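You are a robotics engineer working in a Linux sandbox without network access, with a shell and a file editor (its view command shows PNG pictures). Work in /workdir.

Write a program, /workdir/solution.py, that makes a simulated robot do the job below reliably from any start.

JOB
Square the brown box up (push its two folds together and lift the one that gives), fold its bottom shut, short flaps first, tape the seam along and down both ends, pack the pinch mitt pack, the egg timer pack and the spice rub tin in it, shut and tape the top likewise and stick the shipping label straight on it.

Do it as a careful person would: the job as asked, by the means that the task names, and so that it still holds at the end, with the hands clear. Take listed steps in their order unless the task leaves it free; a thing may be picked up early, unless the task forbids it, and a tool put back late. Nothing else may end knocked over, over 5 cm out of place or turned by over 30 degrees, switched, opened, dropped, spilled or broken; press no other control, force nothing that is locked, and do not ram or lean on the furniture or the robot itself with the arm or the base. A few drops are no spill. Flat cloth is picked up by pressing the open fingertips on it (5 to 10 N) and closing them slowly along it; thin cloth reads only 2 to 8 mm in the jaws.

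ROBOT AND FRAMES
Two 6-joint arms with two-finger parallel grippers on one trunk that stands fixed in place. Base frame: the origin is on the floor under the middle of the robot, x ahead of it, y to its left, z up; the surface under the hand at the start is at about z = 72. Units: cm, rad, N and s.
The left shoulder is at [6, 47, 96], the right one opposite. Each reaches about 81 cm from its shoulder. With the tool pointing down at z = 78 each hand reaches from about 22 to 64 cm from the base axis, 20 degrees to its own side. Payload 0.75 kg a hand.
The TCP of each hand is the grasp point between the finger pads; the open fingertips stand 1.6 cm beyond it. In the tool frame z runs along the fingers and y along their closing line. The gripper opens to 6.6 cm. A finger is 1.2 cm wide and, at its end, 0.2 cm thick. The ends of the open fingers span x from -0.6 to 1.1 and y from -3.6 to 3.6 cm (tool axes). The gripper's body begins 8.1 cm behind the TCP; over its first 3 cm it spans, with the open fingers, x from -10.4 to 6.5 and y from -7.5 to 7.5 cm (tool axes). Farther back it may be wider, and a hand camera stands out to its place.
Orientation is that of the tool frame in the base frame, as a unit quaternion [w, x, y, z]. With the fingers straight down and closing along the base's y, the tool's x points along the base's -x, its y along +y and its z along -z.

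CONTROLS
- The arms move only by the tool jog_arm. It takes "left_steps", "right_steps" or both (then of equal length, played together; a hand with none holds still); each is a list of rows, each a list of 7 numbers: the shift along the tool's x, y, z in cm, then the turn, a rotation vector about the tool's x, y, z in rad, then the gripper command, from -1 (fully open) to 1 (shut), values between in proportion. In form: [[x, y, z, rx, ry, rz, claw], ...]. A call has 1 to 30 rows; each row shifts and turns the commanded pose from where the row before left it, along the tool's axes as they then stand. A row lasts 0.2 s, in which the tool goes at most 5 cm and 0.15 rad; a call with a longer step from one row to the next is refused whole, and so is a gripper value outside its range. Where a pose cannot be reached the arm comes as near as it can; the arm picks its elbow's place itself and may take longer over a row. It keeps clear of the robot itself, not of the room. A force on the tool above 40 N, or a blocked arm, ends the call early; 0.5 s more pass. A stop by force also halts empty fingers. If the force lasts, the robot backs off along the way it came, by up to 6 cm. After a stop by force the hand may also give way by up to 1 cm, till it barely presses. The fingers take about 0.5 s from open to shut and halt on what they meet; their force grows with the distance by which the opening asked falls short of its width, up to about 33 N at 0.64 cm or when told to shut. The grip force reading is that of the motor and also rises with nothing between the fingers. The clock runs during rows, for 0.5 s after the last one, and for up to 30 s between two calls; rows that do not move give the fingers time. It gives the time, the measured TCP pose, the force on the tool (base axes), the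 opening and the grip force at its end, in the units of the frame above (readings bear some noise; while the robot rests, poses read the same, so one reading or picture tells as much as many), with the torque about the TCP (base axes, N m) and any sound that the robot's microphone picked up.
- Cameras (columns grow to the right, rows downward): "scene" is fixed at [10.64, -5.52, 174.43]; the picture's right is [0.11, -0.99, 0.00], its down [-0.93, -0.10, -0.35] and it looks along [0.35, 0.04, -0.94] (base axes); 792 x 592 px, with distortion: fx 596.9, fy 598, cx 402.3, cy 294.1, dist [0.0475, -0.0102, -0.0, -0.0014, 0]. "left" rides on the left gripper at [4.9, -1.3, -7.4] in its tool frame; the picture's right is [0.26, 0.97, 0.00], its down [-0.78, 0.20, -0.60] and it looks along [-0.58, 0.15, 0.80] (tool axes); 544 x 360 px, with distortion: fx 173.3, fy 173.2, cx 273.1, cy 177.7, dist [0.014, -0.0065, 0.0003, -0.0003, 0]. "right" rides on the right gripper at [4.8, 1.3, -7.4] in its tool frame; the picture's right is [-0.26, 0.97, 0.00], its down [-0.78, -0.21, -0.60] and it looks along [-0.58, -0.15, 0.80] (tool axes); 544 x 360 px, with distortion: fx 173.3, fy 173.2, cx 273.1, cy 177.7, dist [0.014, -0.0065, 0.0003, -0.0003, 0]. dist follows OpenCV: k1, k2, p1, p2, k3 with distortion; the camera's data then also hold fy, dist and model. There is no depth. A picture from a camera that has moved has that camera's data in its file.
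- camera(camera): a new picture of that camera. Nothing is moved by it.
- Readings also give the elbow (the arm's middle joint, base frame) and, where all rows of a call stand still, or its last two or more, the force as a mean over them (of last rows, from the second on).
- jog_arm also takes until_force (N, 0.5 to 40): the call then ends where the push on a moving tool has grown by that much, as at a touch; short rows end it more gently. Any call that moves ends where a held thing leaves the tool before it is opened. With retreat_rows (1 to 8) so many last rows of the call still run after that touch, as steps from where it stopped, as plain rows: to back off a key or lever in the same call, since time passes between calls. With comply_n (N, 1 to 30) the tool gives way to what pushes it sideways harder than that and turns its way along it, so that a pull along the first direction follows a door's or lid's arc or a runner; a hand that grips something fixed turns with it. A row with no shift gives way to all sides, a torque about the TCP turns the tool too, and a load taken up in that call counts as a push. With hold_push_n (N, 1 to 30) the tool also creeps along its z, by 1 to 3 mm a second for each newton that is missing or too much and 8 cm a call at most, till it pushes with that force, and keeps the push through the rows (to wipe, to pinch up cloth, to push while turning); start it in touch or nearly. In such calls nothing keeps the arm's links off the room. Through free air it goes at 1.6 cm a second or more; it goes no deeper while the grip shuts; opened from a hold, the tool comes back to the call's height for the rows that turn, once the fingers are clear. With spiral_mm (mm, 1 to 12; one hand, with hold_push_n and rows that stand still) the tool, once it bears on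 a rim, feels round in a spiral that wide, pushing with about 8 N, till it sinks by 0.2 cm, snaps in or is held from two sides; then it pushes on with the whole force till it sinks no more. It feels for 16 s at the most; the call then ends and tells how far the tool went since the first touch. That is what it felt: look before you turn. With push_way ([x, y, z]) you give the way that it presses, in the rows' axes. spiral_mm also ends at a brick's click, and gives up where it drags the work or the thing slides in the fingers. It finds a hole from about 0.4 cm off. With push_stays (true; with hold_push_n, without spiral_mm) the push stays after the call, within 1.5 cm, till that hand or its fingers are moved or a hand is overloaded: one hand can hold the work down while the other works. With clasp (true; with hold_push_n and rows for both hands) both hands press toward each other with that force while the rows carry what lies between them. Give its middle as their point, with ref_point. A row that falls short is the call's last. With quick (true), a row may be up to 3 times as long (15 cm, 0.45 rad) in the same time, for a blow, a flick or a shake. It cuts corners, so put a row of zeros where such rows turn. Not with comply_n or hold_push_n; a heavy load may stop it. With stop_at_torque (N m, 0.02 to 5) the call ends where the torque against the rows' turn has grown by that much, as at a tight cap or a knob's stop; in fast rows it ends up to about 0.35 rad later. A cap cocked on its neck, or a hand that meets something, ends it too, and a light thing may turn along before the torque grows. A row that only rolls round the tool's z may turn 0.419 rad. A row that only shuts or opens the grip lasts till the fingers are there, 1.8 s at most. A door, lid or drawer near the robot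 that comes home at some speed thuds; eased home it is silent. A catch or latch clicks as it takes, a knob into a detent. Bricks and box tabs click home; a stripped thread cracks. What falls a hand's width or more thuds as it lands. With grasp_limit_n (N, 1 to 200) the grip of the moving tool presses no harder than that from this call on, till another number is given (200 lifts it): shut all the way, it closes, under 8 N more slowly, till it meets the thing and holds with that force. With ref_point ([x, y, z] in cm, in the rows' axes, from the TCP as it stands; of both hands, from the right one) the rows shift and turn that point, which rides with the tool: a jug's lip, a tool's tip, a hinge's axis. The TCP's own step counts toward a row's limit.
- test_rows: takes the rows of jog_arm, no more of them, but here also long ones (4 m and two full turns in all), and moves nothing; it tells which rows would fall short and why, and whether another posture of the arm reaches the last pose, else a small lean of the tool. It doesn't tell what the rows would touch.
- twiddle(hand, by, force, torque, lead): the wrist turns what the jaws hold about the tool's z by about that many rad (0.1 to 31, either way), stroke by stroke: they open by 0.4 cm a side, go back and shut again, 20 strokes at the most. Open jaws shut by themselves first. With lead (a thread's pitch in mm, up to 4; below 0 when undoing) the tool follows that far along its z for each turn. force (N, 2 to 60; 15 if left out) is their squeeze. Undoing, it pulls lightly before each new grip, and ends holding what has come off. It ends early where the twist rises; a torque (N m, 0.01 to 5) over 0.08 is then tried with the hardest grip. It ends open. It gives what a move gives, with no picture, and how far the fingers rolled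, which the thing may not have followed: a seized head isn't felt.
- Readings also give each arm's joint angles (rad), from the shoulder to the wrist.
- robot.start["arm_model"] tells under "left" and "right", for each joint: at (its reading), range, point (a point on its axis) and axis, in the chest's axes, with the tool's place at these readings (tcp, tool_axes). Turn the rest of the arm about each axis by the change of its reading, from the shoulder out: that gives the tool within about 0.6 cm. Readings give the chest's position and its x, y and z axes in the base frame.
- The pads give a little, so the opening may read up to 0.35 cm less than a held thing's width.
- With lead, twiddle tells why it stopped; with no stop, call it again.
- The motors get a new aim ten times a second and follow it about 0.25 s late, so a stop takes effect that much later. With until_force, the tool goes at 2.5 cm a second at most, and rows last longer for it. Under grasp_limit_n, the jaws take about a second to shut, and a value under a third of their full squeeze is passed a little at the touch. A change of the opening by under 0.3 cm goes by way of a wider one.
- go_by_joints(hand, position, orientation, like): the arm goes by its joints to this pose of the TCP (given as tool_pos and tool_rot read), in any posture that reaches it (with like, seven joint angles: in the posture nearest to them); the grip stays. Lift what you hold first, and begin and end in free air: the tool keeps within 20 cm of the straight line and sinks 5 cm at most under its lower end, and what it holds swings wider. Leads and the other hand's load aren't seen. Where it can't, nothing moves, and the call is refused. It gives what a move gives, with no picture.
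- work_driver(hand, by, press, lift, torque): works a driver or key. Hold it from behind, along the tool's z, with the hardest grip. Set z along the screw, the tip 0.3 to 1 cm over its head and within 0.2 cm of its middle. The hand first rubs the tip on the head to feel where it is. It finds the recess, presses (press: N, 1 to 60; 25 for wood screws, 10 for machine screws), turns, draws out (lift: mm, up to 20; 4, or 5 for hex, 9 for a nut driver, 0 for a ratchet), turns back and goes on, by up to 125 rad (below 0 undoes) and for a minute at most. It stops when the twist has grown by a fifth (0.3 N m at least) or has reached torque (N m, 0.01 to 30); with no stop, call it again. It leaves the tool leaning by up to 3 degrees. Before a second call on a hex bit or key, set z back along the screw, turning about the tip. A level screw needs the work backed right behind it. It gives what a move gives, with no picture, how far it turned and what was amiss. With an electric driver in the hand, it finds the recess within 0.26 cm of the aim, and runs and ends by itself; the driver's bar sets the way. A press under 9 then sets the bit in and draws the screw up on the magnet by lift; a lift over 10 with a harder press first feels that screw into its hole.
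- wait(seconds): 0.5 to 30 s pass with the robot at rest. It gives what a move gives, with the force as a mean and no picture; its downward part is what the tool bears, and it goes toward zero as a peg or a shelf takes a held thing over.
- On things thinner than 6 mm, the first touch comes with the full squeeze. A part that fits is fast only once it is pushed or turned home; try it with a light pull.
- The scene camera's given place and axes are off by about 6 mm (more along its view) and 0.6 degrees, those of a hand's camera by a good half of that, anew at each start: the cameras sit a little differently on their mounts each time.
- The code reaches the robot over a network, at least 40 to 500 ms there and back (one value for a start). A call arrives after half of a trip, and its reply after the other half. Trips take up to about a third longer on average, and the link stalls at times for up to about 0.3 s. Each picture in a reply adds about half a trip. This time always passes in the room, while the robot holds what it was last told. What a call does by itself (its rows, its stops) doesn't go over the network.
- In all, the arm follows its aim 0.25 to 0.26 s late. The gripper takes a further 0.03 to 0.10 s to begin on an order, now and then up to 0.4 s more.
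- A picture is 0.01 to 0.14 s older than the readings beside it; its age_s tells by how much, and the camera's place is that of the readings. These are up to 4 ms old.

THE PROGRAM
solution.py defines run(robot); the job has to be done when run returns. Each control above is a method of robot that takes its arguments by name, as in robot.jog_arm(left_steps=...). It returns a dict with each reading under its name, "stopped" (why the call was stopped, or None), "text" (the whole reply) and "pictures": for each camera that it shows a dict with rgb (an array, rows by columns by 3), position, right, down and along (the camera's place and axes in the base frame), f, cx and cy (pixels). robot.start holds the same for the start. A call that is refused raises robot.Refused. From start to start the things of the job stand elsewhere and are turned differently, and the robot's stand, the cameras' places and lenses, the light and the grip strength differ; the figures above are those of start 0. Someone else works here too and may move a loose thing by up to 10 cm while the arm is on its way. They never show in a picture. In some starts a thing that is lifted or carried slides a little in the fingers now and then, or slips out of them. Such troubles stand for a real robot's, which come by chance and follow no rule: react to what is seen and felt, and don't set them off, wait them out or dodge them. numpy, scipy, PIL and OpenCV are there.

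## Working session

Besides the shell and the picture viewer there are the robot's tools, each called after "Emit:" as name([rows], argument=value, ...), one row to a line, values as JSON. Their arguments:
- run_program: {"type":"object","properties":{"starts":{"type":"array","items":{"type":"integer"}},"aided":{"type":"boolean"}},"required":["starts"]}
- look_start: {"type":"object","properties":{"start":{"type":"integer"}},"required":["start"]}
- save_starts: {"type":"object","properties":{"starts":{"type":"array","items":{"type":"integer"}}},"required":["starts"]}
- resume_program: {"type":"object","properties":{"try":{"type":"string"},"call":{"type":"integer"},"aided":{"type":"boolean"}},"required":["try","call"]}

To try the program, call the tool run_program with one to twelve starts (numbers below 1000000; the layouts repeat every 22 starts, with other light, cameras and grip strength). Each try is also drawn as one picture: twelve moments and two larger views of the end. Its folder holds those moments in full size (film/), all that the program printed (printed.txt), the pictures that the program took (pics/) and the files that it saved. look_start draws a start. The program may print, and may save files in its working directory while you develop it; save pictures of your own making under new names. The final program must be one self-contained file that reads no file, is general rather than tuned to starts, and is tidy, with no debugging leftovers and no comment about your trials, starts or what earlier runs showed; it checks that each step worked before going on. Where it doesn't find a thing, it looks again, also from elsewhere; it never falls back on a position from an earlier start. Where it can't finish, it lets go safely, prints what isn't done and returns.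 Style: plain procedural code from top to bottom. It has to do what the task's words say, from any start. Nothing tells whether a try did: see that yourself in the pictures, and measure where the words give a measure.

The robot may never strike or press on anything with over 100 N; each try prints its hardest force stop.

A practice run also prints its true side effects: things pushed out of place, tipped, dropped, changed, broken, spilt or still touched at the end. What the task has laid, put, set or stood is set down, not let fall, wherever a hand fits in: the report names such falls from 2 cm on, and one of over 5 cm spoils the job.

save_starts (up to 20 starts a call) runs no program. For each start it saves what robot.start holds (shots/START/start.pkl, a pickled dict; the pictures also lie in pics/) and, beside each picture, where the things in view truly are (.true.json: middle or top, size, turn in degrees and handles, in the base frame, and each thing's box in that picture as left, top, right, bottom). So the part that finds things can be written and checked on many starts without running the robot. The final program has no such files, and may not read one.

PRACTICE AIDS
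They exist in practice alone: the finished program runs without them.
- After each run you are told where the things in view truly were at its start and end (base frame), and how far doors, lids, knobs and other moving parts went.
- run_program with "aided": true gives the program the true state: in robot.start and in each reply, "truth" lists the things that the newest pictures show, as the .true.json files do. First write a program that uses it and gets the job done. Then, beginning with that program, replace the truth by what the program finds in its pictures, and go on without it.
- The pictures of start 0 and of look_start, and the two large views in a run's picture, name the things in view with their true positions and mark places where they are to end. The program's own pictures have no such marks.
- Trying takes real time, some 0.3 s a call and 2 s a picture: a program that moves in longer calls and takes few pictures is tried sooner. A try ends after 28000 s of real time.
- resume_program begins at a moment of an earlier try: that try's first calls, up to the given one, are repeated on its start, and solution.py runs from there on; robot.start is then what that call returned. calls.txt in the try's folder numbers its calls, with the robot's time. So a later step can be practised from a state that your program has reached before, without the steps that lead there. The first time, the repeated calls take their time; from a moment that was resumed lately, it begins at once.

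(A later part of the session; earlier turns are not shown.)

```bash
cd /workdir && cat src/37_boxsee.py src/40_flat.py src/45_survey.py src/50_square.py
```

```text
# ---------------------------------------------------------------- finding the opened box
# Its numbers: its place, its skew, and how far the two short and the two long flaps of its open end are folded.

LONG, WIDE, HIGH, FLAP = 12.4, 8.4, 5.05, 8.2  # half the outer length, width and wall height; a flap's length
WALLS = prism(V((12, -8.4, 0), (12.4, -8, 0), (12.4, 8, 0), (12, 8.4, 0), (-12, 8.4, 0), (-12.4, 8, 0), (-12.4, -8, 0),
                (-12, -8.4, 0)), -HIGH, HIGH, 0.9)
SHORT_FLAP, LONG_FLAP = (prism(rectangle(0, 0.4, -half, half), 0, 8.1, 0.9) for half in (7.7, 11.7))
HINGES = ((SHORT_FLAP, np.pi, 12, 4.68), (SHORT_FLAP, 0, 12, 4.68), (LONG_FLAP, np.pi / 2, 8, HIGH), (LONG_FLAP, -np.pi / 2, 8, HIGH))
# How the box is turned, how high its middle is, and how far the flaps of its other end are folded.
STANCES = {'on its side': (turn((1, 0, 0), 90), WIDE, 0), 'upside down': (np.eye(3), HIGH + 8.1, 0),
           'on its end': (turn((0, 1, 0), -90), LONG, 90), 'upright': (np.eye(3), HIGH + 0.4, 90)}


def box_axes(place):
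    """The box's middle on the table, its long axis and its cross axis."""
    along = rz(place[2])[:, 0]
    return V(place[0], place[1], TABLE), along, np.cross(UP, along)


def box_parts(numbers, stance):
    """The walls and the flaps as placed solids."""
    turned, height, shut = STANCES[stance]
    skew = V((1, np.sin(numbers[3]), 0), (0, np.cos(numbers[3]), 0), (0, 0, 1))
    R, at = rz(numbers[2]) @ turned @ skew, V(numbers[0], numbers[1], TABLE + height)
    if stance == 'on its side':
        at += R[:, 1] * 8 - UP * 8
    parts = [(WALLS, R, at)]
    for end, angles in ((R, numbers[4:8]), (R * V(1, 1, -1), np.radians([shut] * 4))):
        for (flap, heading, out, up), angle in zip(HINGES, angles):
            parts.append((flap, end @ rz(heading) @ ry(-angle), at + end @ rz(heading) @ V(out, 0, up)))
    return parts


def box_shape(stance):
    return lambda numbers: outline(box_parts(numbers, stance))


def box_numbers(place, short=0, long=0, skew=0):
    return np.r_[place[:3], np.radians([skew, short, short, long, long])]


def note_box(numbers, stance):
    S['box'], S['stance'] = numbers, stance
    R, at = standing(numbers)
    points = (outline(box_parts(numbers, stance))[0] - at) @ R
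    S['room']['box'] = [block(at + R @ (points.min(0) + points.max(0)) / 2, np.ptp(points, axis=0), R)]


def fit_box(cams, numbers, stance, most=24):
    shape = box_shape(stance)
    numbers = search(cams, shape, CARD, numbers, 12, turns(most, 4), 1.2)
    numbers, match = refined(cams, shape, CARD, numbers, (1, 1, 0.1, 0.06, 0.1, 0.1, 0.1, 0.1))
    return match * (0.5 + 0.5 * contrast(cams, shape(numbers), CARD, 1)), numbers, stance


def find_box(*guesses):
    """Looks at the box with all cameras and notes it. Tells which of the guesses (numbers, stance) is right."""
    note_box(*guesses[0])
    for distance, heading, most in ((27, 105, 24), (33, 130, 48)):
        middle = S['room']['box'][0][0]
        cams = [watch(hand, middle, distance, -heading * SIDE[hand]) for hand in HANDS] + [look('scene')]
        fits = [fit_box(cams, *guess, most) for guess in guesses]
        best = int(np.argmax([fit[0] for fit in fits]))
        told('box', fits[best][1], *[fit[0] for fit in fits])
        if fits[best][0] > 0.5:
            note_box(*fits[best][1:])
            S['pictures'] = cams
            return best
    raise Trouble('the box is not to be seen as it should stand')


def check_unmoved(shape, numbers):
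    """With the hands about to touch the box, makes sure that it is still where it was seen."""
    cams = [look(name) for name in (*HANDS, 'scene')]
    now = search(cams, shape, CARD, numbers, 11, turns(24, 6), 1.2)
    before, after = (contrast(cams, shape(one), CARD, 1) for one in (numbers, now))
    note('     unmoved', round(before, 2), round(after, 2), (now - numbers)[:3])
    if before < 0.3 or np.linalg.norm((now - numbers)[:3] * V(1, 1, 12)) > 1.6 and after > before + 0.2:
        raise Trouble('the box has been moved')
# ---------------------------------------------------------------- the flat box, and measuring the arms against it

def flat_edges():
    """The edges of the flat box's upper layer: x from the lower long wall's middle toward the right fold."""
    edges = []
    for s in (1, -1):
        for a, b, outward in (((-11.6, 12.8), (3.6, 12.8), (0, 1)), ((4.4, 13.15), (27.6, 13.15), (0, 1)),
                              ((-11.7, 5.5), (-11.7, 12.6), (-1, 0)), ((27.7, 5.5), (27.7, 13), (1, 0)),
                              ((3.72, 5.5), (3.72, 12.6), (1, 0)), ((4.28, 5.5), (4.28, 12.6), (-1, 0))):
            ends = [(x, y * s, np.interp(x, (-12, 4), (0.78, 1.3))) for x, y in (a, b)]
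            edges.append((*ends, (outward[0], outward[1] * s, 0)))
    return edge_points(edges)


FLAT = flat_edges()


def flat_shape(place):
    return drawn(FLAT, rz(place[2]), V(place[0], place[1], TABLE))


def find_flat(cams, near, span, most):
    place = search(cams, flat_shape, LIT_CARD, near, span, turns(most, 3), 1.3)
    place, _, hits, share, _ = fit_edges(cams, flat_shape, place, (3, 3, 0.1), CARD, (12, 8, 5, 3, 2))
    told('flat', place, hits, share)
    return place if hits > 70 and share > 0.6 else None


def note_flat(place):
    S['box'], S['stance'] = place, 'flat'
    R, at = standing(place, 0.7)
    S['room']['box'] = [block(at + R[:, 0] * 8, (40.4, 26.4, 1.4), R)]


def camera_against_flat(cam, place):
    """How a camera's given pose has to be shifted and turned to see the flat box at this place."""
    hand, best = cam['name'] != 'scene', None
    for reaches in ((8, 5, 3, 2, 2), (18, 12, 8, 5, 3, 2, 2), (32, 24, 16, 10, 6, 3, 2, 2)):
        _, errors, hits, share, information = fit_edges([cam], lambda _: flat_shape(place), [], [], CARD,
                                                        reaches, (1.5, 0.06) if hand else (1.5, 0.015))
        if best is None or hits > best[0]:
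            best = hits, share, nudged(cam, errors[0]), information
        if share > 0.85:
            break
    hits, share, real, information = best
    if hits < 70 or share < 0.6:
        return None
    given = cam['given']
    R = sum(np.outer(real[k], given[k]) for k in ('right', 'down', 'along'))
    shift = real['position'] - given['pivot'] - R @ (given['position'] - given['pivot'])
    floor = np.diag(np.repeat((0.15, 0.004) if hand else (0.03, 0.0005), 3) ** 2)
    weight = np.linalg.cholesky(np.linalg.inv(np.linalg.inv(information) + floor)).T
    return dict(name=cam['name'], joints=given.get('joints'), pivot=given['pivot'], place=place,
                shift=shift, turn=R, weight=weight)


ERROR_SPREAD = np.r_[np.radians([0.8, 0.8, 1.2, 2.5, 0.8, 1.8]), [0.6] * 3, [0.018] * 3, [0.2] * 3, [0.005] * 3]


def calibrate(views, place):
    """Finds the box's place and the errors of both arms and the scene camera that agree with all views."""
    spread = np.r_[[20, 20, 1], ERROR_SPREAD, ERROR_SPREAD, [0.5] * 3, [0.008] * 3]
    start = np.r_[place, np.zeros(42)]

    def misses(x):
        out = [(x - start) / spread]
        for view in views:
            R = rz(x[2] - view['place'][2])
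            pivot = R @ (view['pivot'] + view['shift'] - V(*view['place'][:2], 0)) + V(x[0], x[1], 0)
            if view['name'] == 'scene':
                model = x[39:]
            else:
                model = hand_error(view['name'], view['joints'], x[3:21] if view['name'] == 'left' else x[21:39])
            miss = view['weight'] @ np.r_[pivot - view['pivot'] - model[:3], rotvec(R @ view['turn']) - model[3:]]
            out.append(miss / (1 + miss @ miss / 40) ** 0.25)
        return np.concatenate(out)

    guess = np.r_[place, S['error']['left'], S['error']['right'], S['error']['scene']]
    x = least_squares(misses, guess, x_scale=spread, max_nfev=12).x
    S['error'] = {'left': x[3:21], 'right': x[21:39], 'scene': x[39:]}
    return x[:3]


VIEWS = {'right': (((-4, -6, 24), 0.3), ((0, -22, 18), 0.0), ((-2, -18, 18), 1.6), ((-13, -6, 20), 1.7),
                   ((-2, 6, 22), 0.2), ((-4, -2, 22), -1.4)),
         'left': (((-6, 18, 24), 0.3), ((2, 26, 17), 0.0), ((0, 24, 18), 1.6), ((-12, 20, 20), 1.5),
                  ((-10, 14, 18), -1.4), ((2, 28, 26), -1.2))}


def measure_arms():
    """Finds the flat box and looks at it from several postures of each arm, which tells the arms' errors."""
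    for hand in HANDS:
        park(hand)
    scene, usual = look('scene'), V(38, -15, -np.pi / 2)
    place = find_flat([scene], usual, (18, 24), 45)
    if place is None:
        place = look_for('flat box', 'right', find_flat, usual, 20, 45, distance=32)
    views = [camera_against_flat(scene, place)]
    for hand in HANDS:
        for offset, roll in VIEWS[hand]:
            middle = V(place[0], place[1], TABLE) + 8 * rz(place[2])[:, 0]
            p = middle + offset
            p[0] = np.clip(p[0], 28, 44)
            for _ in range(8):
                q = pointing(hand, p, middle, roll)
                if q is not None and q[2] > 0.6:
                    break
                p = p + 3 * unit((shoulder(hand) - p) * V(0.3, 1, 0))
            travel(hand, q)
            views.append(camera_against_flat(look(hand), place))
            if views[-1]:
                place = calibrate([view for view in views if view], place)
        park(hand)
        if sum(bool(view) and view['name'] == hand for view in views) < 3:
            raise Trouble('the %s camera does not show the flat box well enough' % hand)
    note('   views', ''.join(view['name'][0] if view else '-' for view in views))
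    told('flat', place)
    note_flat(place)


def find_everything():
    """Finds the things to pack, the tape gun and the label, and the tray and the leaflet that are to be kept clear of."""
    cams = [watch('right', V(64, -16, 82), 26, -150), look('scene')]
    leaflet = find_leaflet(cams, V(64, -18, -np.pi / 2), (18, 26))
    if leaflet is not None:
        R = leaflet_axes(leaflet)
        S['room']['leaflet'] = [block(standing(leaflet)[1] + R @ V(0, 15, -3), (42, 30, 6), R)]
    note_gun(look_for('tape gun', 'right', find_gun, V(42, -53, 0), 18, distance=26))
    S['gun place'] = S['gun']
    park('right')
    near = V(41, 20, 0, TABLE + 0.4)
    cams = [watch('left', standing(near, 2)[1], 27)]
    for name in SIZES:
        place = find_thing(cams, near, 24, name)
        note_thing(name, look_for(name, 'left', find_thing, near, 24, name) if place is None else place)
    near = np.mean([S[name][:3] for name in SIZES], 0)
    tray = find_tray([watch('left', standing(near)[1], 30), look('scene')], near, 3)
    S['tray'] = look_for('tray', 'left', find_tray, near, 5, distance=30) if tray is None else tray
    S['room']['tray'] = [block(standing(S['tray'], 0.4)[1], TRAY, rz(S['tray'][2]))]
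    note_label(look_for('label', 'left', find_label, V(63, 15, 0), 18))
    feet = [middle + R @ (half * (x, y, 0)) for name in ('box', 'tray', 'feeder', 'gun')
            for middle, R, half in S['room'][name] for x in (-1, 1) for y in (-1, 1)]
    S['known table'] = cv2.convexHull(np.float32(feet)[:, :2].copy())
    park('left')


# ---------------------------------------------------------------- squaring the box up
# The flat box's place is the middle of its lower long wall, and the heading from its left fold to its right one.

TIP_CORNERS = V(*[(x, y, 1.6) for x in (-0.35, 0.85) for y in (-0.2, 0.2)])


def from_shoulder(hand, point, lean, swing, roll):
    """Tool axes that lean from the hand's shoulder toward a point, or by a swing to one side of it."""
    toward = rz(np.radians(swing)) @ unit((point - shoulder(hand)) * V(1, 1, 0))
    return frame(leaning(toward, lean), np.cross(UP, toward)) @ rz(np.radians(roll))


def drag_flat(place, goal):
    """Presses on the flat box with both hands and drags it to another place."""
    def way(hand, style):
        side, spots = style[0], []
        for k in range(7):
            middle, along, across = box_axes(place + (goal - place) * k / 6)
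            spots.append(middle + along * (4.5 + 14.5 * SIDE[hand]) + across * side + UP * (1.35 + 0.2 * SIDE[hand]))
        R = from_shoulder(hand, spots[3], *style[1:])
        return [at_tip(spot, R) for spot in [spots[0] + UP * 5] + spots + [spots[-1] + UP * 5]]

    ways = {}
    for hand in HANDS:
        styles = [(side, lean, swing, roll) for swing in (0, -25, 25) for side in (0, 4, -4, 9, -9)
                  for lean in (25, 35, 45, 12, 55) for roll in (0, 60, -60)]
        style, q = choose(hand, lambda style: way(hand, style), styles, ['table', 'box'], 0)
        ways[hand] = way(hand, style)
        travel(hand, q, 0)
    check_unmoved(flat_shape, place)
    move(**both(lambda hand: shifted(ways[hand][1], UP * 0.8)), step=1.5)
    settle(*HANDS)
    pull = {hand: unit(way[-2][0] - way[1][0]) for hand, way in ways.items()}

    def pressed(hand, tool, drag):
        return pressing(hand, tool, tool[0] + tool[1][:, 2] * 1.6, pull[hand] * drag - UP * 6)

    move(**both(lambda hand: pressed(hand, ways[hand][1], 0)), step=0.5)
    move(**both(lambda hand: [pressed(hand, tool, 3) for tool in ways[hand][1:-1]]), step=0.8, rest=2)
    show('dragged')
    move(**both(lambda hand: [ways[hand][-2], ways[hand][-1]]), step=1)


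def ridge(angle):
    """Where the right fold is, along the box and above the table, when the end walls stand at this angle."""
    return 12 + 16 * cosd(angle), 0.4 + 16 * sind(angle)


def hook(place, style, x, z):
    """The right hand, 5 cm open, with its outer fingertip at a point and the other one above the box."""
    lean, side, offset = style
    middle, along, across = box_axes(place)
    return at_tip(middle + along * x + across * offset + UP * z, frame(leaning(-along, lean), along * side), 2.5 * side)


def anchor(place, style, x, z):
    """The shut left hand with its foremost corner so far along the box and its lowest one so high."""
    lean, azimuth, roll, offset = style
    middle, along, across = box_axes(place)
    toward = rz(place[2] + np.radians(azimuth))[:, 0]
    R = frame(leaning(toward, lean), np.cross(UP, toward)) @ rz(np.radians(roll))
    corners = TIP_CORNERS @ R.T
    foremost = corners[(corners @ along).argmax()]
    return middle + along * x + across * offset + UP * z - V(*foremost[:2], corners[:, 2].min()), R


def anchor_style(place):
    """The best way to set the left hand against its fold, and how steeply the wall may rise beside it."""
    middle, along, _ = box_axes(place)
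    blocks, best, body = room(['table', 'box']), (-np.inf, None, 0), hand_points('left', 0)
    for style in itertools.product((22, 30, 38, 44), (0, 20, -20, 40, -40), range(0, 360, 30), (0, 3, -3)):
        p, R = anchor(place, style, -12.9, 0)
        corners, points = (np.split(np.vstack([TIP_CORNERS, body[body[:, 2] < 0]]) @ R.T + p - middle, [4]))
        inward, up = points @ along + 12.9, points[:, 2]
        steepest = np.degrees(np.arctan2(up, inward))[np.hypot(inward, up) < 17.5].min()
        merit = min(steepest - 95, 0) - 0.04 * abs(style[1]) - 0.6 * abs(style[3])
        if corners[(corners @ along).argmax(), 2] < 0.5 and up.min() > 1 and merit > best[0]:
            score = ease('left', from_above((p, R), 6) + [(p - along * 2 + UP * 8, R)], blocks, 0)[0]
            if score > 0.15:
                best = max(best, (merit - 15 * max(0, 0.7 - score), style, steepest), key=lambda entry: entry[0])
    note('   anchor', best)
    if best[1] is None:
        raise Trouble('the left hand cannot get at the fold of the box')
    return best[1:]


def flat_points(place, angles=(2,)):
    """Points round the box as it lies on its side with its end walls at these angles."""
    points = []
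    for angle in angles:
        x, z = ridge(angle)
        corners = V((-12.3, 0.4), (12, 0.4), (x, z), (x - 24, z), (-12.3, 0.4))
        points += [(u, v, w) for a, b in zip(corners, corners[1:]) for u, w in np.linspace(a, b, 6, endpoint=False)
                   for v in (-13.2, -6.6, 0, 6.6, 13.2)]
    return V(*points) @ rz(place[2]).T + V(place[0], place[1], TABLE)


def flat_berth(place):
    """The nearest place where the flat box has room to open and both hands have room at its folds."""
    around, things = room(['table', 'box']), [one for name in SIZES for one in S['room'][name]]
    least = min(0.5, clearance(flat_points(place), around))

    def merit(goal):
        middle, along, across = box_axes(goal)
        left = middle - along * 12 + UP * 0.5
        margins = [(66 - np.linalg.norm((left - shoulder('left'))[:2])) / 4, (22 - abs(np.degrees(goal[2]) + 87)) / 10,
                   clearance(left[None], S['room']['tray']) / 3, clearance(left[None], things) / 8,
                   (clearance((middle + along * 28 - across * 2 + UP)[None], S['room']['gun']) - 2) / 3]
        if min(margins) > 0:
            margins.append(clearance(flat_points(goal, (2, 60, 100, 135)), around) / 1.5)
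        return min(1, *margins) - 0.008 * np.linalg.norm((goal - place) * V(1, 1, 20))

    goals = [V(x, y, np.radians(heading)) for x in range(34, 45, 2) for y in range(-26, -3) for heading in (-96, -90, -84, -78)]
    for goal in sorted(goals, key=merit, reverse=True):
        if merit(goal) < merit(place) + 0.15:
            return place
        if np.linalg.norm((goal - place) * V(1, 1, 20)) > 1.2 and min(clearance(flat_points(place + (goal - place) * k / 5), around) for k in range(1, 5)) > least - 0.4:
            note('   berth', goal, np.degrees(goal[2]), merit(goal), merit(place))
            return goal
    return place


def square_up(place, angle, push):
    """Pushes the two folds together, lifts the right one, and bends the walls past upright so that they stay up.

    The end walls stand at an angle to begin with; push is the force that opens a flat box.
    """
    along = box_axes(place)[1]
    stance, steepest = anchor_style(place)

    def lifting_way(style):
        return from_above(hook(place, style, 28.8, 0), 7) + [hook(place, style, *ridge(a)) for a in range(10, 136, 25)]

    styles = [(lean, side, offset) for offset in (0, -3, 3) for lean in (13, 9) for side in (-1, 1)]
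    style, q = choose('right', lifting_way, styles, ['table', 'box'], 5)
    edge, height = ridge(angle) if angle else (28, 0)

    def folds(out, left, right):
        return dict(left=anchor(place, stance, -12 - out, left), right=hook(place, style, edge + out, height + right))

    travel('right', joints_for('right', folds(0.9, 0, 7)['right'], q), 5)
    travel('left', ease('left', from_above(folds(0.9, 0, 0)['left'], 6), room(['table', 'box']), 0)[1], 0)
    if not angle:
        check_unmoved(flat_shape, place)
    move(**folds(0.9, 1.5, 1.8), step=1.5)
    settle(*HANDS)
    move(**folds(0.9, -0.5, -0.5), step=0.4, rest=2)
    floor = [pose(hand)[0][2] - tool[0][2] for hand, tool in folds(0.9, 0, 0).items()]
    note('   floor', V(*floor))
    if max(floor) > 0.9 and not angle:
        raise Trouble('a hand has come down on the box')
    low = 0 if angle else floor[1]
    move(**folds(0.9, floor[0] + 0.12, low + 0.9 * (not angle)), step=0.4, rest=2)
    settle(*HANDS, within=0.1)
    move(**folds(-0.2, floor[0] + 0.12, low + 0.9 * (not angle)), step=0.3)
    if not angle:
        move(right=[hook(place, style, 26, low + 0.9), hook(place, style, 25.2, 5)], step=0.4)
        inward = (aim('right')[1].T @ -along).tolist()
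        move(right=aim('right'), rest=10, hold_push_n=push, push_way=inward)
        move(right=shifted(aim('right'), UP * 9), step=0.35, rest=2, hold_push_n=push, push_way=inward)
        th('rise')
        move(right=aim('right'), rest=15, hold_push_n=7, push_way=inward)
        take_stock('right', -along * 8)
        span = np.linalg.norm(tip('right', 2.5 * style[1]) - tip('left'))
        note('   span', span)
        if not 30 < span < 38:
            relax('right')
            move(right=[hook(place, style, 12 + 15 * cosd(a), 16 * sind(a)) for a in (35, 20, 8)], step=0.6)
            raise Trouble('the box did not open')
    shift = (pose('left')[0] - folds(0, 0, 0)['left'][0]) @ along

    def bend(angles, newtons):
        for x, z in map(ridge, angles):
            tool = hook(place, style, x + shift, z + low)
            move(right=pressing('right', tool, tool[0], -UP * newtons), step=0.5)
            bear_up('right', gain=0.6, reach=2.6)

    upright = steepest - 5
    bend(np.linspace(angle or 68, upright, 8 if angle else 4), 3)
    bend([upright], 10)
    th('upright')
    move(left=[shifted(aim('left'), along * x + UP * z) for x, z in ((-1, 1), (-3, 8))], step=2)
    note_box(box_numbers(place), 'on its side')
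    park('left')
    bend(np.arange(upright + 5, 108, 5), 10)
    bend((112, 118, 124, 129), 6)
    th('over')
    S['robot'].wait(seconds=10)
    relax('right')
    move(right=[hook(place, style, ridge(a)[0] + shift, ridge(a)[1] + up) for a, up in ((120, 0.3), (105, 0.8), (90, 2), (84, 7))], step=1)
    take_stock('right')


def open_box():
    """Squares the box up, from flat or from where an earlier go has left it."""
    place = S['box'][:3]
    if S['stance'] == 'on its side':
        find_box(*[(box_numbers(place, skew=skew), 'on its side') for skew in (0, 20, 40, 55, 70, 85)])
        place = S['box'][:3]
    angle = 90 - np.degrees(S['box'][3]) if S['stance'] == 'on its side' else 0
    if angle < 14:
        angle = 0
        for drags_left in (4, 3, 2, 1, 0):
            middle = standing(place)[1] + 8 * rz(place[2])[:, 0]
            seen = find_flat([watch(hand, middle, 25, -105 * SIDE[hand]) for hand in HANDS] + [look('scene')], place, 12, 24)
            place = look_for('flat box', 'right', find_flat, place, 14, 45, distance=30) if seen is None else seen
            note_flat(place)
            goal = flat_berth(place)
            if goal is place or not drags_left:
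                break
            goal = place + (goal - place) / np.ceil(np.linalg.norm(goal - place) / 8)
            drag_flat(place, goal)
            note_flat(goal)
            place = goal
    if angle < 82:
        S['stance'] = 'on its side'
        square_up(place, angle, 13 + 3 * S['goes'])
        find_box(*[(box_numbers(place, skew=skew), 'on its side') for skew in (0, 20, 40, 55, 70, 85)])
    if abs(S['box'][3]) > np.radians(12):
        raise Trouble('the box does not stay square')
```

```bash
cd /workdir && cat src/55_box.py src/60_gun.py
```

```text
# ---------------------------------------------------------------- turning the box and creasing its flaps

RIMS = {'upside down': 18.3, 'upright': 10.5}  # how high the hinges of the upper flaps are
CROSSWISE = V(0, 0, -np.pi / 2)


def footprint(place, near=LONG, far=LONG, half=WIDE):
    """Points round the foot of the box, and a little way up its walls."""
    R, at = standing(place)
    ring = edge_points(ring_edges(rectangle(-near, far, -half, half)), 2)[0]
    ring = np.vstack([ring, rectangle(-near, far, -half, half)]) @ R.T + at
    return np.vstack([ring + UP * z for z in (0.4, 6)])


def best_place(wanted, xs, ys, headings, ease_at, margin=2.0):
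    """The place nearest to a wanted one where the box stands free and the arms work with ease, or else the best."""
    places = [V(x, y, np.radians(heading)) for x in xs for y in ys for heading in headings]
    around, best = room(['table', 'box']), (0, None)
    for place in sorted(places, key=lambda place: np.linalg.norm((place - wanted) * V(1, 1, 25))):
        free = clearance(footprint(place), around) / margin
        if free > best[0] + 0.03:
            best = max(best, (min(free, ease_at(place)), place), key=lambda entry: entry[0])
        if best[0] > 0.8:
            break
    if best[1] is None:
        raise Trouble('there is no room for the box')
    note('   place', round(best[0], 2), best[1][:2], np.degrees(best[1][2]).round())
    return best[1]


def wall_grasp(hand, style, point, heading, swing, out):
    """An open hand with one fingertip so far out from a point and the other, which keeps the wall square, a little more."""
    lean, offset, side = style
    along = rz(heading)[:, 0]
    outward = along * SIDE[hand]
    radial = UP * cosd(swing + offset) + np.cross(UP, along) * sind(swing + offset)
    spread = np.cross(radial, along)
    R = turn(np.cross(spread, outward), 3) @ frame(-outward * cosd(lean) - radial * sind(lean), side * SIDE[hand] * spread)
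    return at_tip(point + outward * out, R, -3.4 * side * SIDE[hand])


def quarter_turn(place, goal, half, start, end, near, low=0.0):
    """Clasps the box from both sides, lets it swing near side up as it rises, and sets it down at goal.

    The clasped walls are half from its middle. start and end tell how far it reaches below the middle before
    and after; the fingertips are that much nearer and lower than the middle, so that it hangs straight under them.
    """
    def stop(angle, lift, out):
        at = place + (goal - place) * angle / 90
        middle, _, across = box_axes(at)
        height = (start - low) * cosd(angle) + (end + near) * sind(angle)
        point = middle - across * np.interp(angle, (0, 90), (near, low)) + UP * (height + lift)
        return point, at[2], angle - 45, half + 0.4 + out

    top = np.hypot(start - low, end + near) - end - near + 1.5
    stops = [stop(0, 0, 2), stop(0, 0, -1.3)] + [stop(angle, 1.5, -1.3) for angle in range(10, 61, 10)]
    stops += [stop(75, top + 0.3, -1.3), stop(90, top, -1.3), stop(90, -0.2, -1.3), stop(90, -0.2, 2.5)]
    styles = [(lean, offset, side) for lean in (40, 48, 32, 24) for offset in (0, -12, 12) for side in (1, -1)]
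    ways = {}
    for hand in HANDS:
        def way(style):
            return [wall_grasp(hand, style, *stop) for stop in stops]
        style, q = choose(hand, way, styles, ['box'], 6.6)
        travel(hand, q, 6.6)
        ways[hand] = way(style)
    check_unmoved(box_shape(S['stance']), S['box'])
    settle(*HANDS)
    for i, j, step in ((1, 2, 0.6), (2, 5, 1), (5, 8, 1), (8, 10, 1), (10, 11, 0.6), (11, 12, 0.6)):
        move(**both(lambda hand: ways[hand][i:j]), step=step, twist=0.1)
    th('turned')


def turn_box(goal, stance, sideways_on, *measures):
    """Turns the box a quarter over into a stance, unless an earlier go has done so."""
    guesses = (box_numbers(goal), stance), (S['box'], S['stance'])
    if S['goes'] and find_box(*guesses[::-1]):
        return
    quarter_turn(S['box'][:3] + sideways_on, goal + sideways_on, *measures)
    if find_box(*guesses):
        raise Trouble('the box did not turn over')


def stand_upside_down():
    turn_box(short_flap_place(RIMS['upside down']), 'upside down', 0, LONG, WIDE, HIGH + FLAP, 3.3)


def stand_on_end():
    turn_box(V(40, max(S['box'][1], -16.5), 0), 'on its end', CROSSWISE, WIDE, HIGH + FLAP + 0.1, LONG, 8, 1.35)


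def stand_upright():
    turn_box(V(37, max(S['box'][1], -17), 0), 'upright', CROSSWISE, WIDE, LONG, HIGH + 0.4, 3.5)


def slide_box(goal):
    """Pinches a long flap with the right hand and slides the box to a place, keeping it off what stands around."""
    start, rim, around = S['box'][:3], RIMS[S['stance']], room(['table', 'box'])

    def route(aside):
        stops = [start, start + aside, goal + aside, goal]
        return [a + (b - a) * k / 8 for a, b in zip(stops, stops[1:]) for k in range(1, 9) if (b - a).any()]

    def free(aside):
        return min(2, *[clearance(footprint(at), around) for at in route(aside)[2:-2]]) - 0.05 * np.linalg.norm(aside)

    places = route(max((V(x, y, 0) for x in (0, 2) for y in (0, -1.5, -3, -4.5, -6, 2)), key=free))

    def pinch(at, side, height=0.0):
        middle, _, across = box_axes(at)
        return middle - across * 8.2 + UP * (rim + FLAP - 1.6 + height), frame(-UP, side * across)

    def way(side):
        return [pinch(start, side, 5), pinch(start, side)] + [pinch(at, side) for at in places] + [pinch(goal, side, 5)]

    side, q = choose('right', way, (1, -1), ['box'], 5.0)
    travel('right', q, 5.0)
    check_unmoved(box_shape(S['stance']), S['box'])
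    settle('right')
    move(right=way(side)[1], step=1.2)
    set_grip('right', 0)
    move(right=way(side)[2:-1], step=1.0, twist=0.08)
    show('slid', ['right'])
    set_grip('right', 4.0)
    move(right=way(side)[-1], step=1.5)


def bring_box(goal, within=1.2, degrees=3):
    """Slides the box, as often as it takes, to a place."""
    for _ in range(3):
        off = S['box'][:3] - goal
        if np.hypot(*off[:2]) < within and abs(off[2]) < np.radians(degrees):
            return
        slide_box(goal)
        find_box((np.r_[goal, S['box'][3:]], S['stance']), (S['box'], S['stance']))


def flap_push(place, rim, short, hand, side, angle, off=0.0):
    """The tool pose with the fingertips on a flap that is folded by this angle, or so far off it."""
    middle, along, across = box_axes(place)
    outward = (along if short else -across) * SIDE[hand]
    flap, face = UP * cosd(angle) - outward * sind(angle), outward * cosd(angle) + UP * sind(angle)
    radius = 4.2 if short else np.interp(angle, (0, 12, 45, 90), (7.2, 6.5, 5.5, 5.8))
    R = frame(leaning(-outward, np.interp(angle, (0, 150), (50, 15)) if short else 45), np.cross(outward, UP) * side)
    hinge = middle + (outward * 12 + UP * (rim - 0.6) if short else outward * 8 + UP * (rim - 0.2))
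    return at_tip(hinge + flap * radius + face * (0.75 + off), R)


FOLDS = {True: (0, 15, 30, 45, 60, 90, 120, 155), False: (0, 6, 12, 18, 24, 30, 37, 45, 55, 65, 77, 91)}


def fold_plan(place, rim, short, hand):
    """The arguments of choose for one hand's part in folding the short or the long flaps."""
    def way(side):
        pushes = [flap_push(place, rim, short, hand, side, *stop) for stop in [(0, 3), (0, 2)] + [(a,) for a in FOLDS[short]]]
        return [shifted(pushes[0], UP * 4)] + pushes[1:]

    return hand, way, (1, -1), ['box'], 2.0 if short else 3.0


def fold_ease(place, rim, short):
    return min(best_option(*fold_plan(place, rim, short, hand))[0] for hand in HANDS)


def short_flap_place(rim):
    wanted = V(38, np.clip(S['box'][1], -15, -10), np.radians(-88))
    return best_place(wanted, (35, 36.5, 38), range(-21, -7), (-88, -82, -76, -70), lambda place: fold_ease(place, rim, True))


def fold(short):
    """Folds the short or the long pair of flaps, one with each hand, and holds them till the creases have set.

    The short flaps are bent well past shut, so that they stay down; the long ones come back to half shut.
    On these the fingertips slide toward the hinges as they push, which presses the box on the table.
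    """
    place, rim, angles, sides = S['box'][:3], RIMS[S['stance']], FOLDS[short], {}

    def pushing(hand, *stop):
        return flap_push(place, rim, short, hand, sides[hand], *stop)

    for hand in HANDS:
        plan = fold_plan(place, rim, short, hand)
        sides[hand], q = choose(*plan)
        travel(hand, q, plan[-1])
    check_unmoved(box_shape(S['stance']), S['box'])
    move(**both(lambda hand: pushing(hand, 0, 2)), step=1.5)
    settle(*HANDS)
    for last, angle in zip(angles[:1] + angles, angles):
        move(**both(lambda hand: [pushing(hand, a) for a in np.linspace(last, angle, 4)[1:]]), step=0.6)
        bear_up(*HANDS, reach=0 if short else np.interp(angle, (37, 55, 75), (3.3, 1.0, 0)))
    th('folded')
    relax(*HANDS)
    S['robot'].wait(seconds=30)
    back = (135, 115, 95, 75) if short else (75, 55, 40)
    move(**both(lambda hand: [pushing(hand, a) for a in back] + [pushing(hand, back[-1], 11 if short else 5)]), step=1.5)


def fold_short_flaps():
    rim = RIMS[S['stance']]
    if S['goes']:
        find_box((S['box'], S['stance']))
    if fold_ease(S['box'], rim, True) < 0.25 or abs(S['box'][0] - 37) > 4.5:
        bring_box(short_flap_place(rim), 1.5, 5)
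    fold(True)
    if find_box(*[(np.r_[S['box'][:4], np.radians([*short, 0, 0])], S['stance']) for short in ((90, 90), (0, 90), (90, 0))]):
        raise Trouble('a short flap still stands')


def fold_long_flaps():
    if S['goes']:
        find_box((S['box'], S['stance']))
    if S['box'][6:].max() < np.radians(15):
        bring_box(taping_place(RIMS[S['stance']]))
    fold(False)
    find_box(*[(np.r_[S['box'][:4], np.radians([90, 90, *long])], S['stance']) for long in ((50, 50), (10, 50), (50, 10), (10, 10))])
    if S['box'][6:].min() < np.radians(35):
        raise Trouble('a long flap does not stay half shut')


# ---------------------------------------------------------------- the tape gun
# A grip is the tool's pose in the gun's axes.

GUN_TO_TOOL = frame(-UP, V(0, 1, 0))
SHALLOW, DEEP = at_tip(V(-5.4, -1.7, -2.45), GUN_TO_TOOL), (V(-5.2, -1.7, -3.9), GUN_TO_TOOL)
GUN = np.vstack([circle(ROLLER, 1.2)[::2] + UP * w for w in (-2.9, 2.6)] + [circle(ROLL, 5.5) + UP * w for w in (-2.5, 2.5)]
                + [[(u, v, w) for v in (-2.8, -0.6) for u, w in ((-3.5, -2.9), (-15.3, -1.5), (-15.3, 1.5))]])


def gun_tool(roller, G, grip):
    """The tool pose that puts the held gun's roller at a point, with the gun's axes G."""
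    return roller + G @ (grip[0] - ROLLER), G @ grip[1]


def carry_gun(grip):
    S['gun grip'] = grip
    S['held']['right'] = (GUN - grip[0]) @ grip[1]
    S['weight']['right'] = (V(3, -0.5, 0) - grip[0]) @ grip[1], UP * 4.0


def upright(heading, lean):
    """The gun's axes when it stands on its roller and leans toward a level heading (rad), the way it is drawn."""
    way = rz(heading)[:, 0]
    u, w = -UP * cosd(lean) - way * sind(lean), np.cross(UP, way)
    return np.column_stack([u, np.cross(w, u), w])


def roll_over(place, grip):
    """Tool poses that come down to the lying gun, roll it up with its head resting on the table, and lift it upright.

    Also returns the joint angles to begin from.
    """
    G0, foot = standing(place)
    p = foot + G0 @ ((grip[0] + V(0, 0.2, 0)) * V(1, 1, 0))
    solid = np.vstack([GUN - grip[0], (hand_points('right', 1.5) + V(0, 0, 0.45)) @ grip[1].T])

    def way(swing):
        tools = []
        for angle in range(0, 91, 10):
            heading = place[2] + np.radians(swing) * angle / 90
            G = rz(heading) @ turn((1, 0, 0), angle) @ turn((0, 0, 1), -np.interp(angle, (45, 90), (0, 20)))
            tools.append((p - UP * (solid @ G.T)[:, 2].min() - G0[:, 1] * 3 * angle / 90, G @ grip[1]))
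        lifted = tools[-1][0] + UP * 17 + G0[:, 0] * 6, upright(heading + np.pi, 20) @ grip[1]
        return from_above(tools[0], 7) + tools[1:] + [lifted, shifted(lifted, V(-2, 8, 8))]

    swing, q = choose('right', way, (0, -12, -24, -36, -48), ['gun', 'table'], 1.5)
    return way(swing), q


def take_gun():
    """Grips the gun's handle where it lies and rolls it upright."""
    def above(place):
        note_gun(place)
        return roll_over(place, SHALLOW)[1], 5.0

    seen = look_for('tape gun', 'right', find_gun, S['gun'], 12, distance=24)
    place = hover_over('tape gun', 'right', above, find_gun, seen)
    if not S['goes'] and np.hypot(*(place - S['gun place'])[:2]) > 4:
        S['gun place'] = place
    way = roll_over(place, SHALLOW)[0][1:]
    move(right=shifted(way[0], UP * 3), step=1.5)
    settle('right')
    move(right=way[0], step=1)
    settle('right')
    set_grip('right', 0)
    show('gun', ['right'])
    check_grip('right', 'tape gun', 1.2, 2.8)
    del S['room']['gun']
    move(right=way[1:-2], step=1, twist=0.08)
    carry_gun(SHALLOW)
    S['put back']['right'] = lay_gun
    move(right=way[-2:], step=1.5, twist=0.1)
    check_grip('right', 'tape gun', 1.2, 2.8)


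def deepen_grip():
    """The left hand holds the gun while the right takes it deeper in its fingers, where it cannot twist."""
    G, roller = upright(np.pi, 10), V(36, -10, 99)
    travel('right', gun_tool(roller, G, S['gun grip']))
    settle('right')
    grasp = roller + G @ (V(-11.8, -1.7, 0) - ROLLER), frame(G[:, 2], -G[:, 1])
    travel('left', shifted(grasp, -G[:, 2] * 8), 5.0)
    state('before handover', 'left', 'scene')
    move(left=grasp, step=1.5)
    settle('left')
    set_grip('left', 0)
    show('both')
    check_grip('left', 'tape gun', 1.2, 2.8)
    del S['weight']['right']
    set_grip('right', 3.6)
    move(right=gun_tool(roller, G, DEEP), step=1)
    settle('right')
    set_grip('right', 0)
    carry_gun(DEEP)
    set_grip('left', 5)
    move(left=shifted(grasp, -G[:, 2] * 12), step=2)
    show('deep')
    check_grip('right', 'tape gun', 0.7, 2.4)


def lay_gun():
    """Lays the gun down on its side where it belongs."""
    way = roll_over(S['gun place'], S['gun grip'])[0][:0:-1]
    travel('right', ease('right', way)[1])
    move(right=[way[1], shifted(way[2], UP * 0.5)], step=1.5, twist=0.1)
    move(right=[shifted(tool, UP * 0.3) for tool in way[3:-1]] + way[-1:], step=1, twist=0.08)
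    show('laid', ['right'])
    forget_load('right')
    set_grip('right', 2.6)
    set_grip('right', 5)
    move(right=shifted(way[-1], UP * 9), step=1.5)
    note_gun(S['gun place'])
    note_gun(look_for('tape gun', 'right', find_gun, S['gun'], 12, distance=24))


# ---------------------------------------------------------------- taping
# A stop of the roller is how much nearer than the box's middle it is, how far above the top, and the gun's lean.

def roller_pose(place, top, near, height, lean):
    middle, along, _ = box_axes(place)
    return middle - along * near + UP * (top + height), upright(place[2] + np.pi, lean)


def taping_ease(place, top):
    """How easily the right arm draws the gun over a box at this place, and from which joint angles."""
    stops = ((-4, 9, 15), (-15.5, 4, 5), (-16, -4.5, 5), (-12.3, 1.6, 12), (11.5, 1.2, 30), (13.6, -5.5, 50), (17, -5, 30), (18, 5, 20))
    poses, blocks = [roller_pose(place, top, *stop) for stop in stops], room(['box', 'gun', 'table'])
    score, q = ease('right', [gun_tool(*one, DEEP) for one in poses], blocks, 1.5)
    return min(score, 0.4 + clearance(np.vstack([roller + (GUN - ROLLER) @ G.T for roller, G in poses]), blocks) / 3), q


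def taping_place(rim):
    def ease_at(place):
        return min(fold_ease(place, rim, False), taping_ease(place, rim)[0] + 0.3)

    return best_place(V(39.5, -14, np.radians(3)), (38.5, 39.5, 40.5), np.arange(-20, -10, 1.5), (0, 3, 6), ease_at)


def pinning_ways(place, top):
    """Two ways for the open left hand: down astride the near part of the seam, and from there over to the left flap."""
    middle, along, across = box_axes(place)

    def ways(style):
        first, second, dip = style

        def tool(near, left, height, angle, lean=50):
            back = -along * cosd(angle) + across * sind(angle)
            return at_tip(middle - along * near + across * left + UP * (top + height), frame(leaning(-back, lean), np.cross(back, UP)))

        return ([tool(6, 0, height, first) for height in (8, 2.5, 0)],
                [tool(6, 0, 4, first), tool(6, 9, 4, first, dip), tool(3, 11, 4, 60, dip), tool(0, 5.8, 3, second), tool(0, 5.8, 0, second)])

    styles = [(first, second, dip) for dip in (30, 50) for second in (90, 100, 80) for first in (25, 18, 33)]
    style, q = choose('left', lambda style: sum(ways(style), []), styles, ['box'], 6.6)
    return (q, *ways(style))


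def press_down(hand, tool, newtons):
    move(**{hand: pressing(hand, tool, tool[0] + tool[1][:, 2] * 1.6, -UP * newtons)}, step=0.5)


def line_gun_up(top):
    """Holds the gun over the seam, and measures with the left camera how it sits in the hand."""
    travel('right', taping_ease(S['box'], top)[1])
    settle('right')
    p, R = pose('right')

    def placed(slip):
        G = R @ DEEP[1].T @ rot(slip[3:])
        return G, p - G @ (DEEP[0] - slip[[0, 2, 1]])

    def shape(slip):
        stand = placed(slip)
        return joined(outline([(TAPE_ROLL, *stand), (TAPE_END, *stand)]), outline([(HANDLE, *stand)], [(TAPE_ROLL, *stand)]))

    G, middle = placed(np.zeros(6))
    cams = [watch('left', middle + G @ V(6, -2, 0), 19, np.degrees(S['box'][2]) + heading, (15, 30, 0)) for heading in (175, 150)]
    slip, match = refined(cams, shape, lambda cam: np.maximum(ORANGE(cam), RED(cam)), np.zeros(6), (1, 1, 0.3, 0.02, 0.08, 0.02), 1.5)
    G, middle = placed(slip)
    note('   gun slip', slip[:3], np.degrees(slip[3:]), round(match, 2), 'ERR', 'red tape gun' in H['truth'] and (middle - H['truth']['red tape gun']['centre']) @ G)
    if match < 0.35:
        raise Trouble('the tape gun does not sit in the hand as it should')
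    carry_gun(((p - middle) @ G, G.T @ R))


def draw_tape(place, top):
    """Draws the tape up the far end, along the seam and down the near end, and cuts it there."""
    middle, along, across = box_axes(place)

    def roller_at(near, height, lean, toward=0.0, upward=0.0):
        point, G = roller_pose(place, top, near, height, lean)
        return pressing('right', gun_tool(point, G, S['gun grip']), point, -along * toward + UP * upward)

    def draw(*stops, step=0.5, rest=1):
        """Returns how far above the top the roller has got."""
        move(right=[roller_at(*stop) for stop in stops], step=step, twist=0.06, rest=rest)
        p, R = pose('right')
        roller = p + R @ S['gun grip'][1].T @ (ROLLER - S['gun grip'][0]) - middle
        note(str(stops[-1]), '[%d] roller a %.2f z %.2f y %.2f' % (H['n'], -roller @ along, roller[2] - top, roller @ across), 'F', force('right').round(), gap('right'))
        return roller[2] - top

    draw((-13, 8, 8), (-15.5, 4, 5), (-16, 0, 5), step=2)
    q, astride, aside = pinning_ways(place, top)
    travel('left', q, 6.6)
    check_unmoved(box_shape(S['stance']), S['box'])
    settle('left')
    move(left=astride[1], step=0.7)
    press_down('left', astride[2], 14)
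    draw((-16, -4.5, 5), step=1)
    settle('right')
    draw((-13.6, -4.5, 5), (-13.6, -4.5, 5, 6), rest=2)
    lag = -0.8 - draw((-13.6, -0.8, 5, 6, 2))
    draw((-13.4, 0.2 + lag, 5, 5, 2), (-12.9, 1.0 + lag, 8, 4, 2), (-12.3, 1.6 + lag, 12, 1.5, 2), (-11.5, 1.6 + lag, 15, 0.5))
    draw((-11.5, 1.2, 15, 0.5, -11), (-2, 1.2, 15, 0.5, -11))
    move(left=aside[:-1], grips={'left': 3.0}, step=2)
    settle('left')
    press_down('left', aside[-1], 15)
    draw((10.5, 1.2, 25, 0.5, -11), (11.5, 1.2, 30, 0.5, -7))
    draw((12.8, 0.7, 40, 0, -3), (13.6, -0.5, 50))
    draw((13.6, -1, 50, -6), (13.6, -5.5, 50, -6, -1))
    draw((13.6, -5.5, 34, -3))
    draw((17, -5, 30), (18, 5, 20), step=1)
    move(left=shifted(aim('left'), across * 8 + UP * 10), step=2)


def tape_seam():
    top = RIMS[S['stance']] + 0.12
    take_gun()
    deepen_grip()
    line_gun_up(top)
    draw_tape(S['box'][:3], top)
    th('taped')
    lay_gun()
    find_box((box_numbers(S['box'], 90, 90), S['stance']), (S['box'], S['stance']))
```

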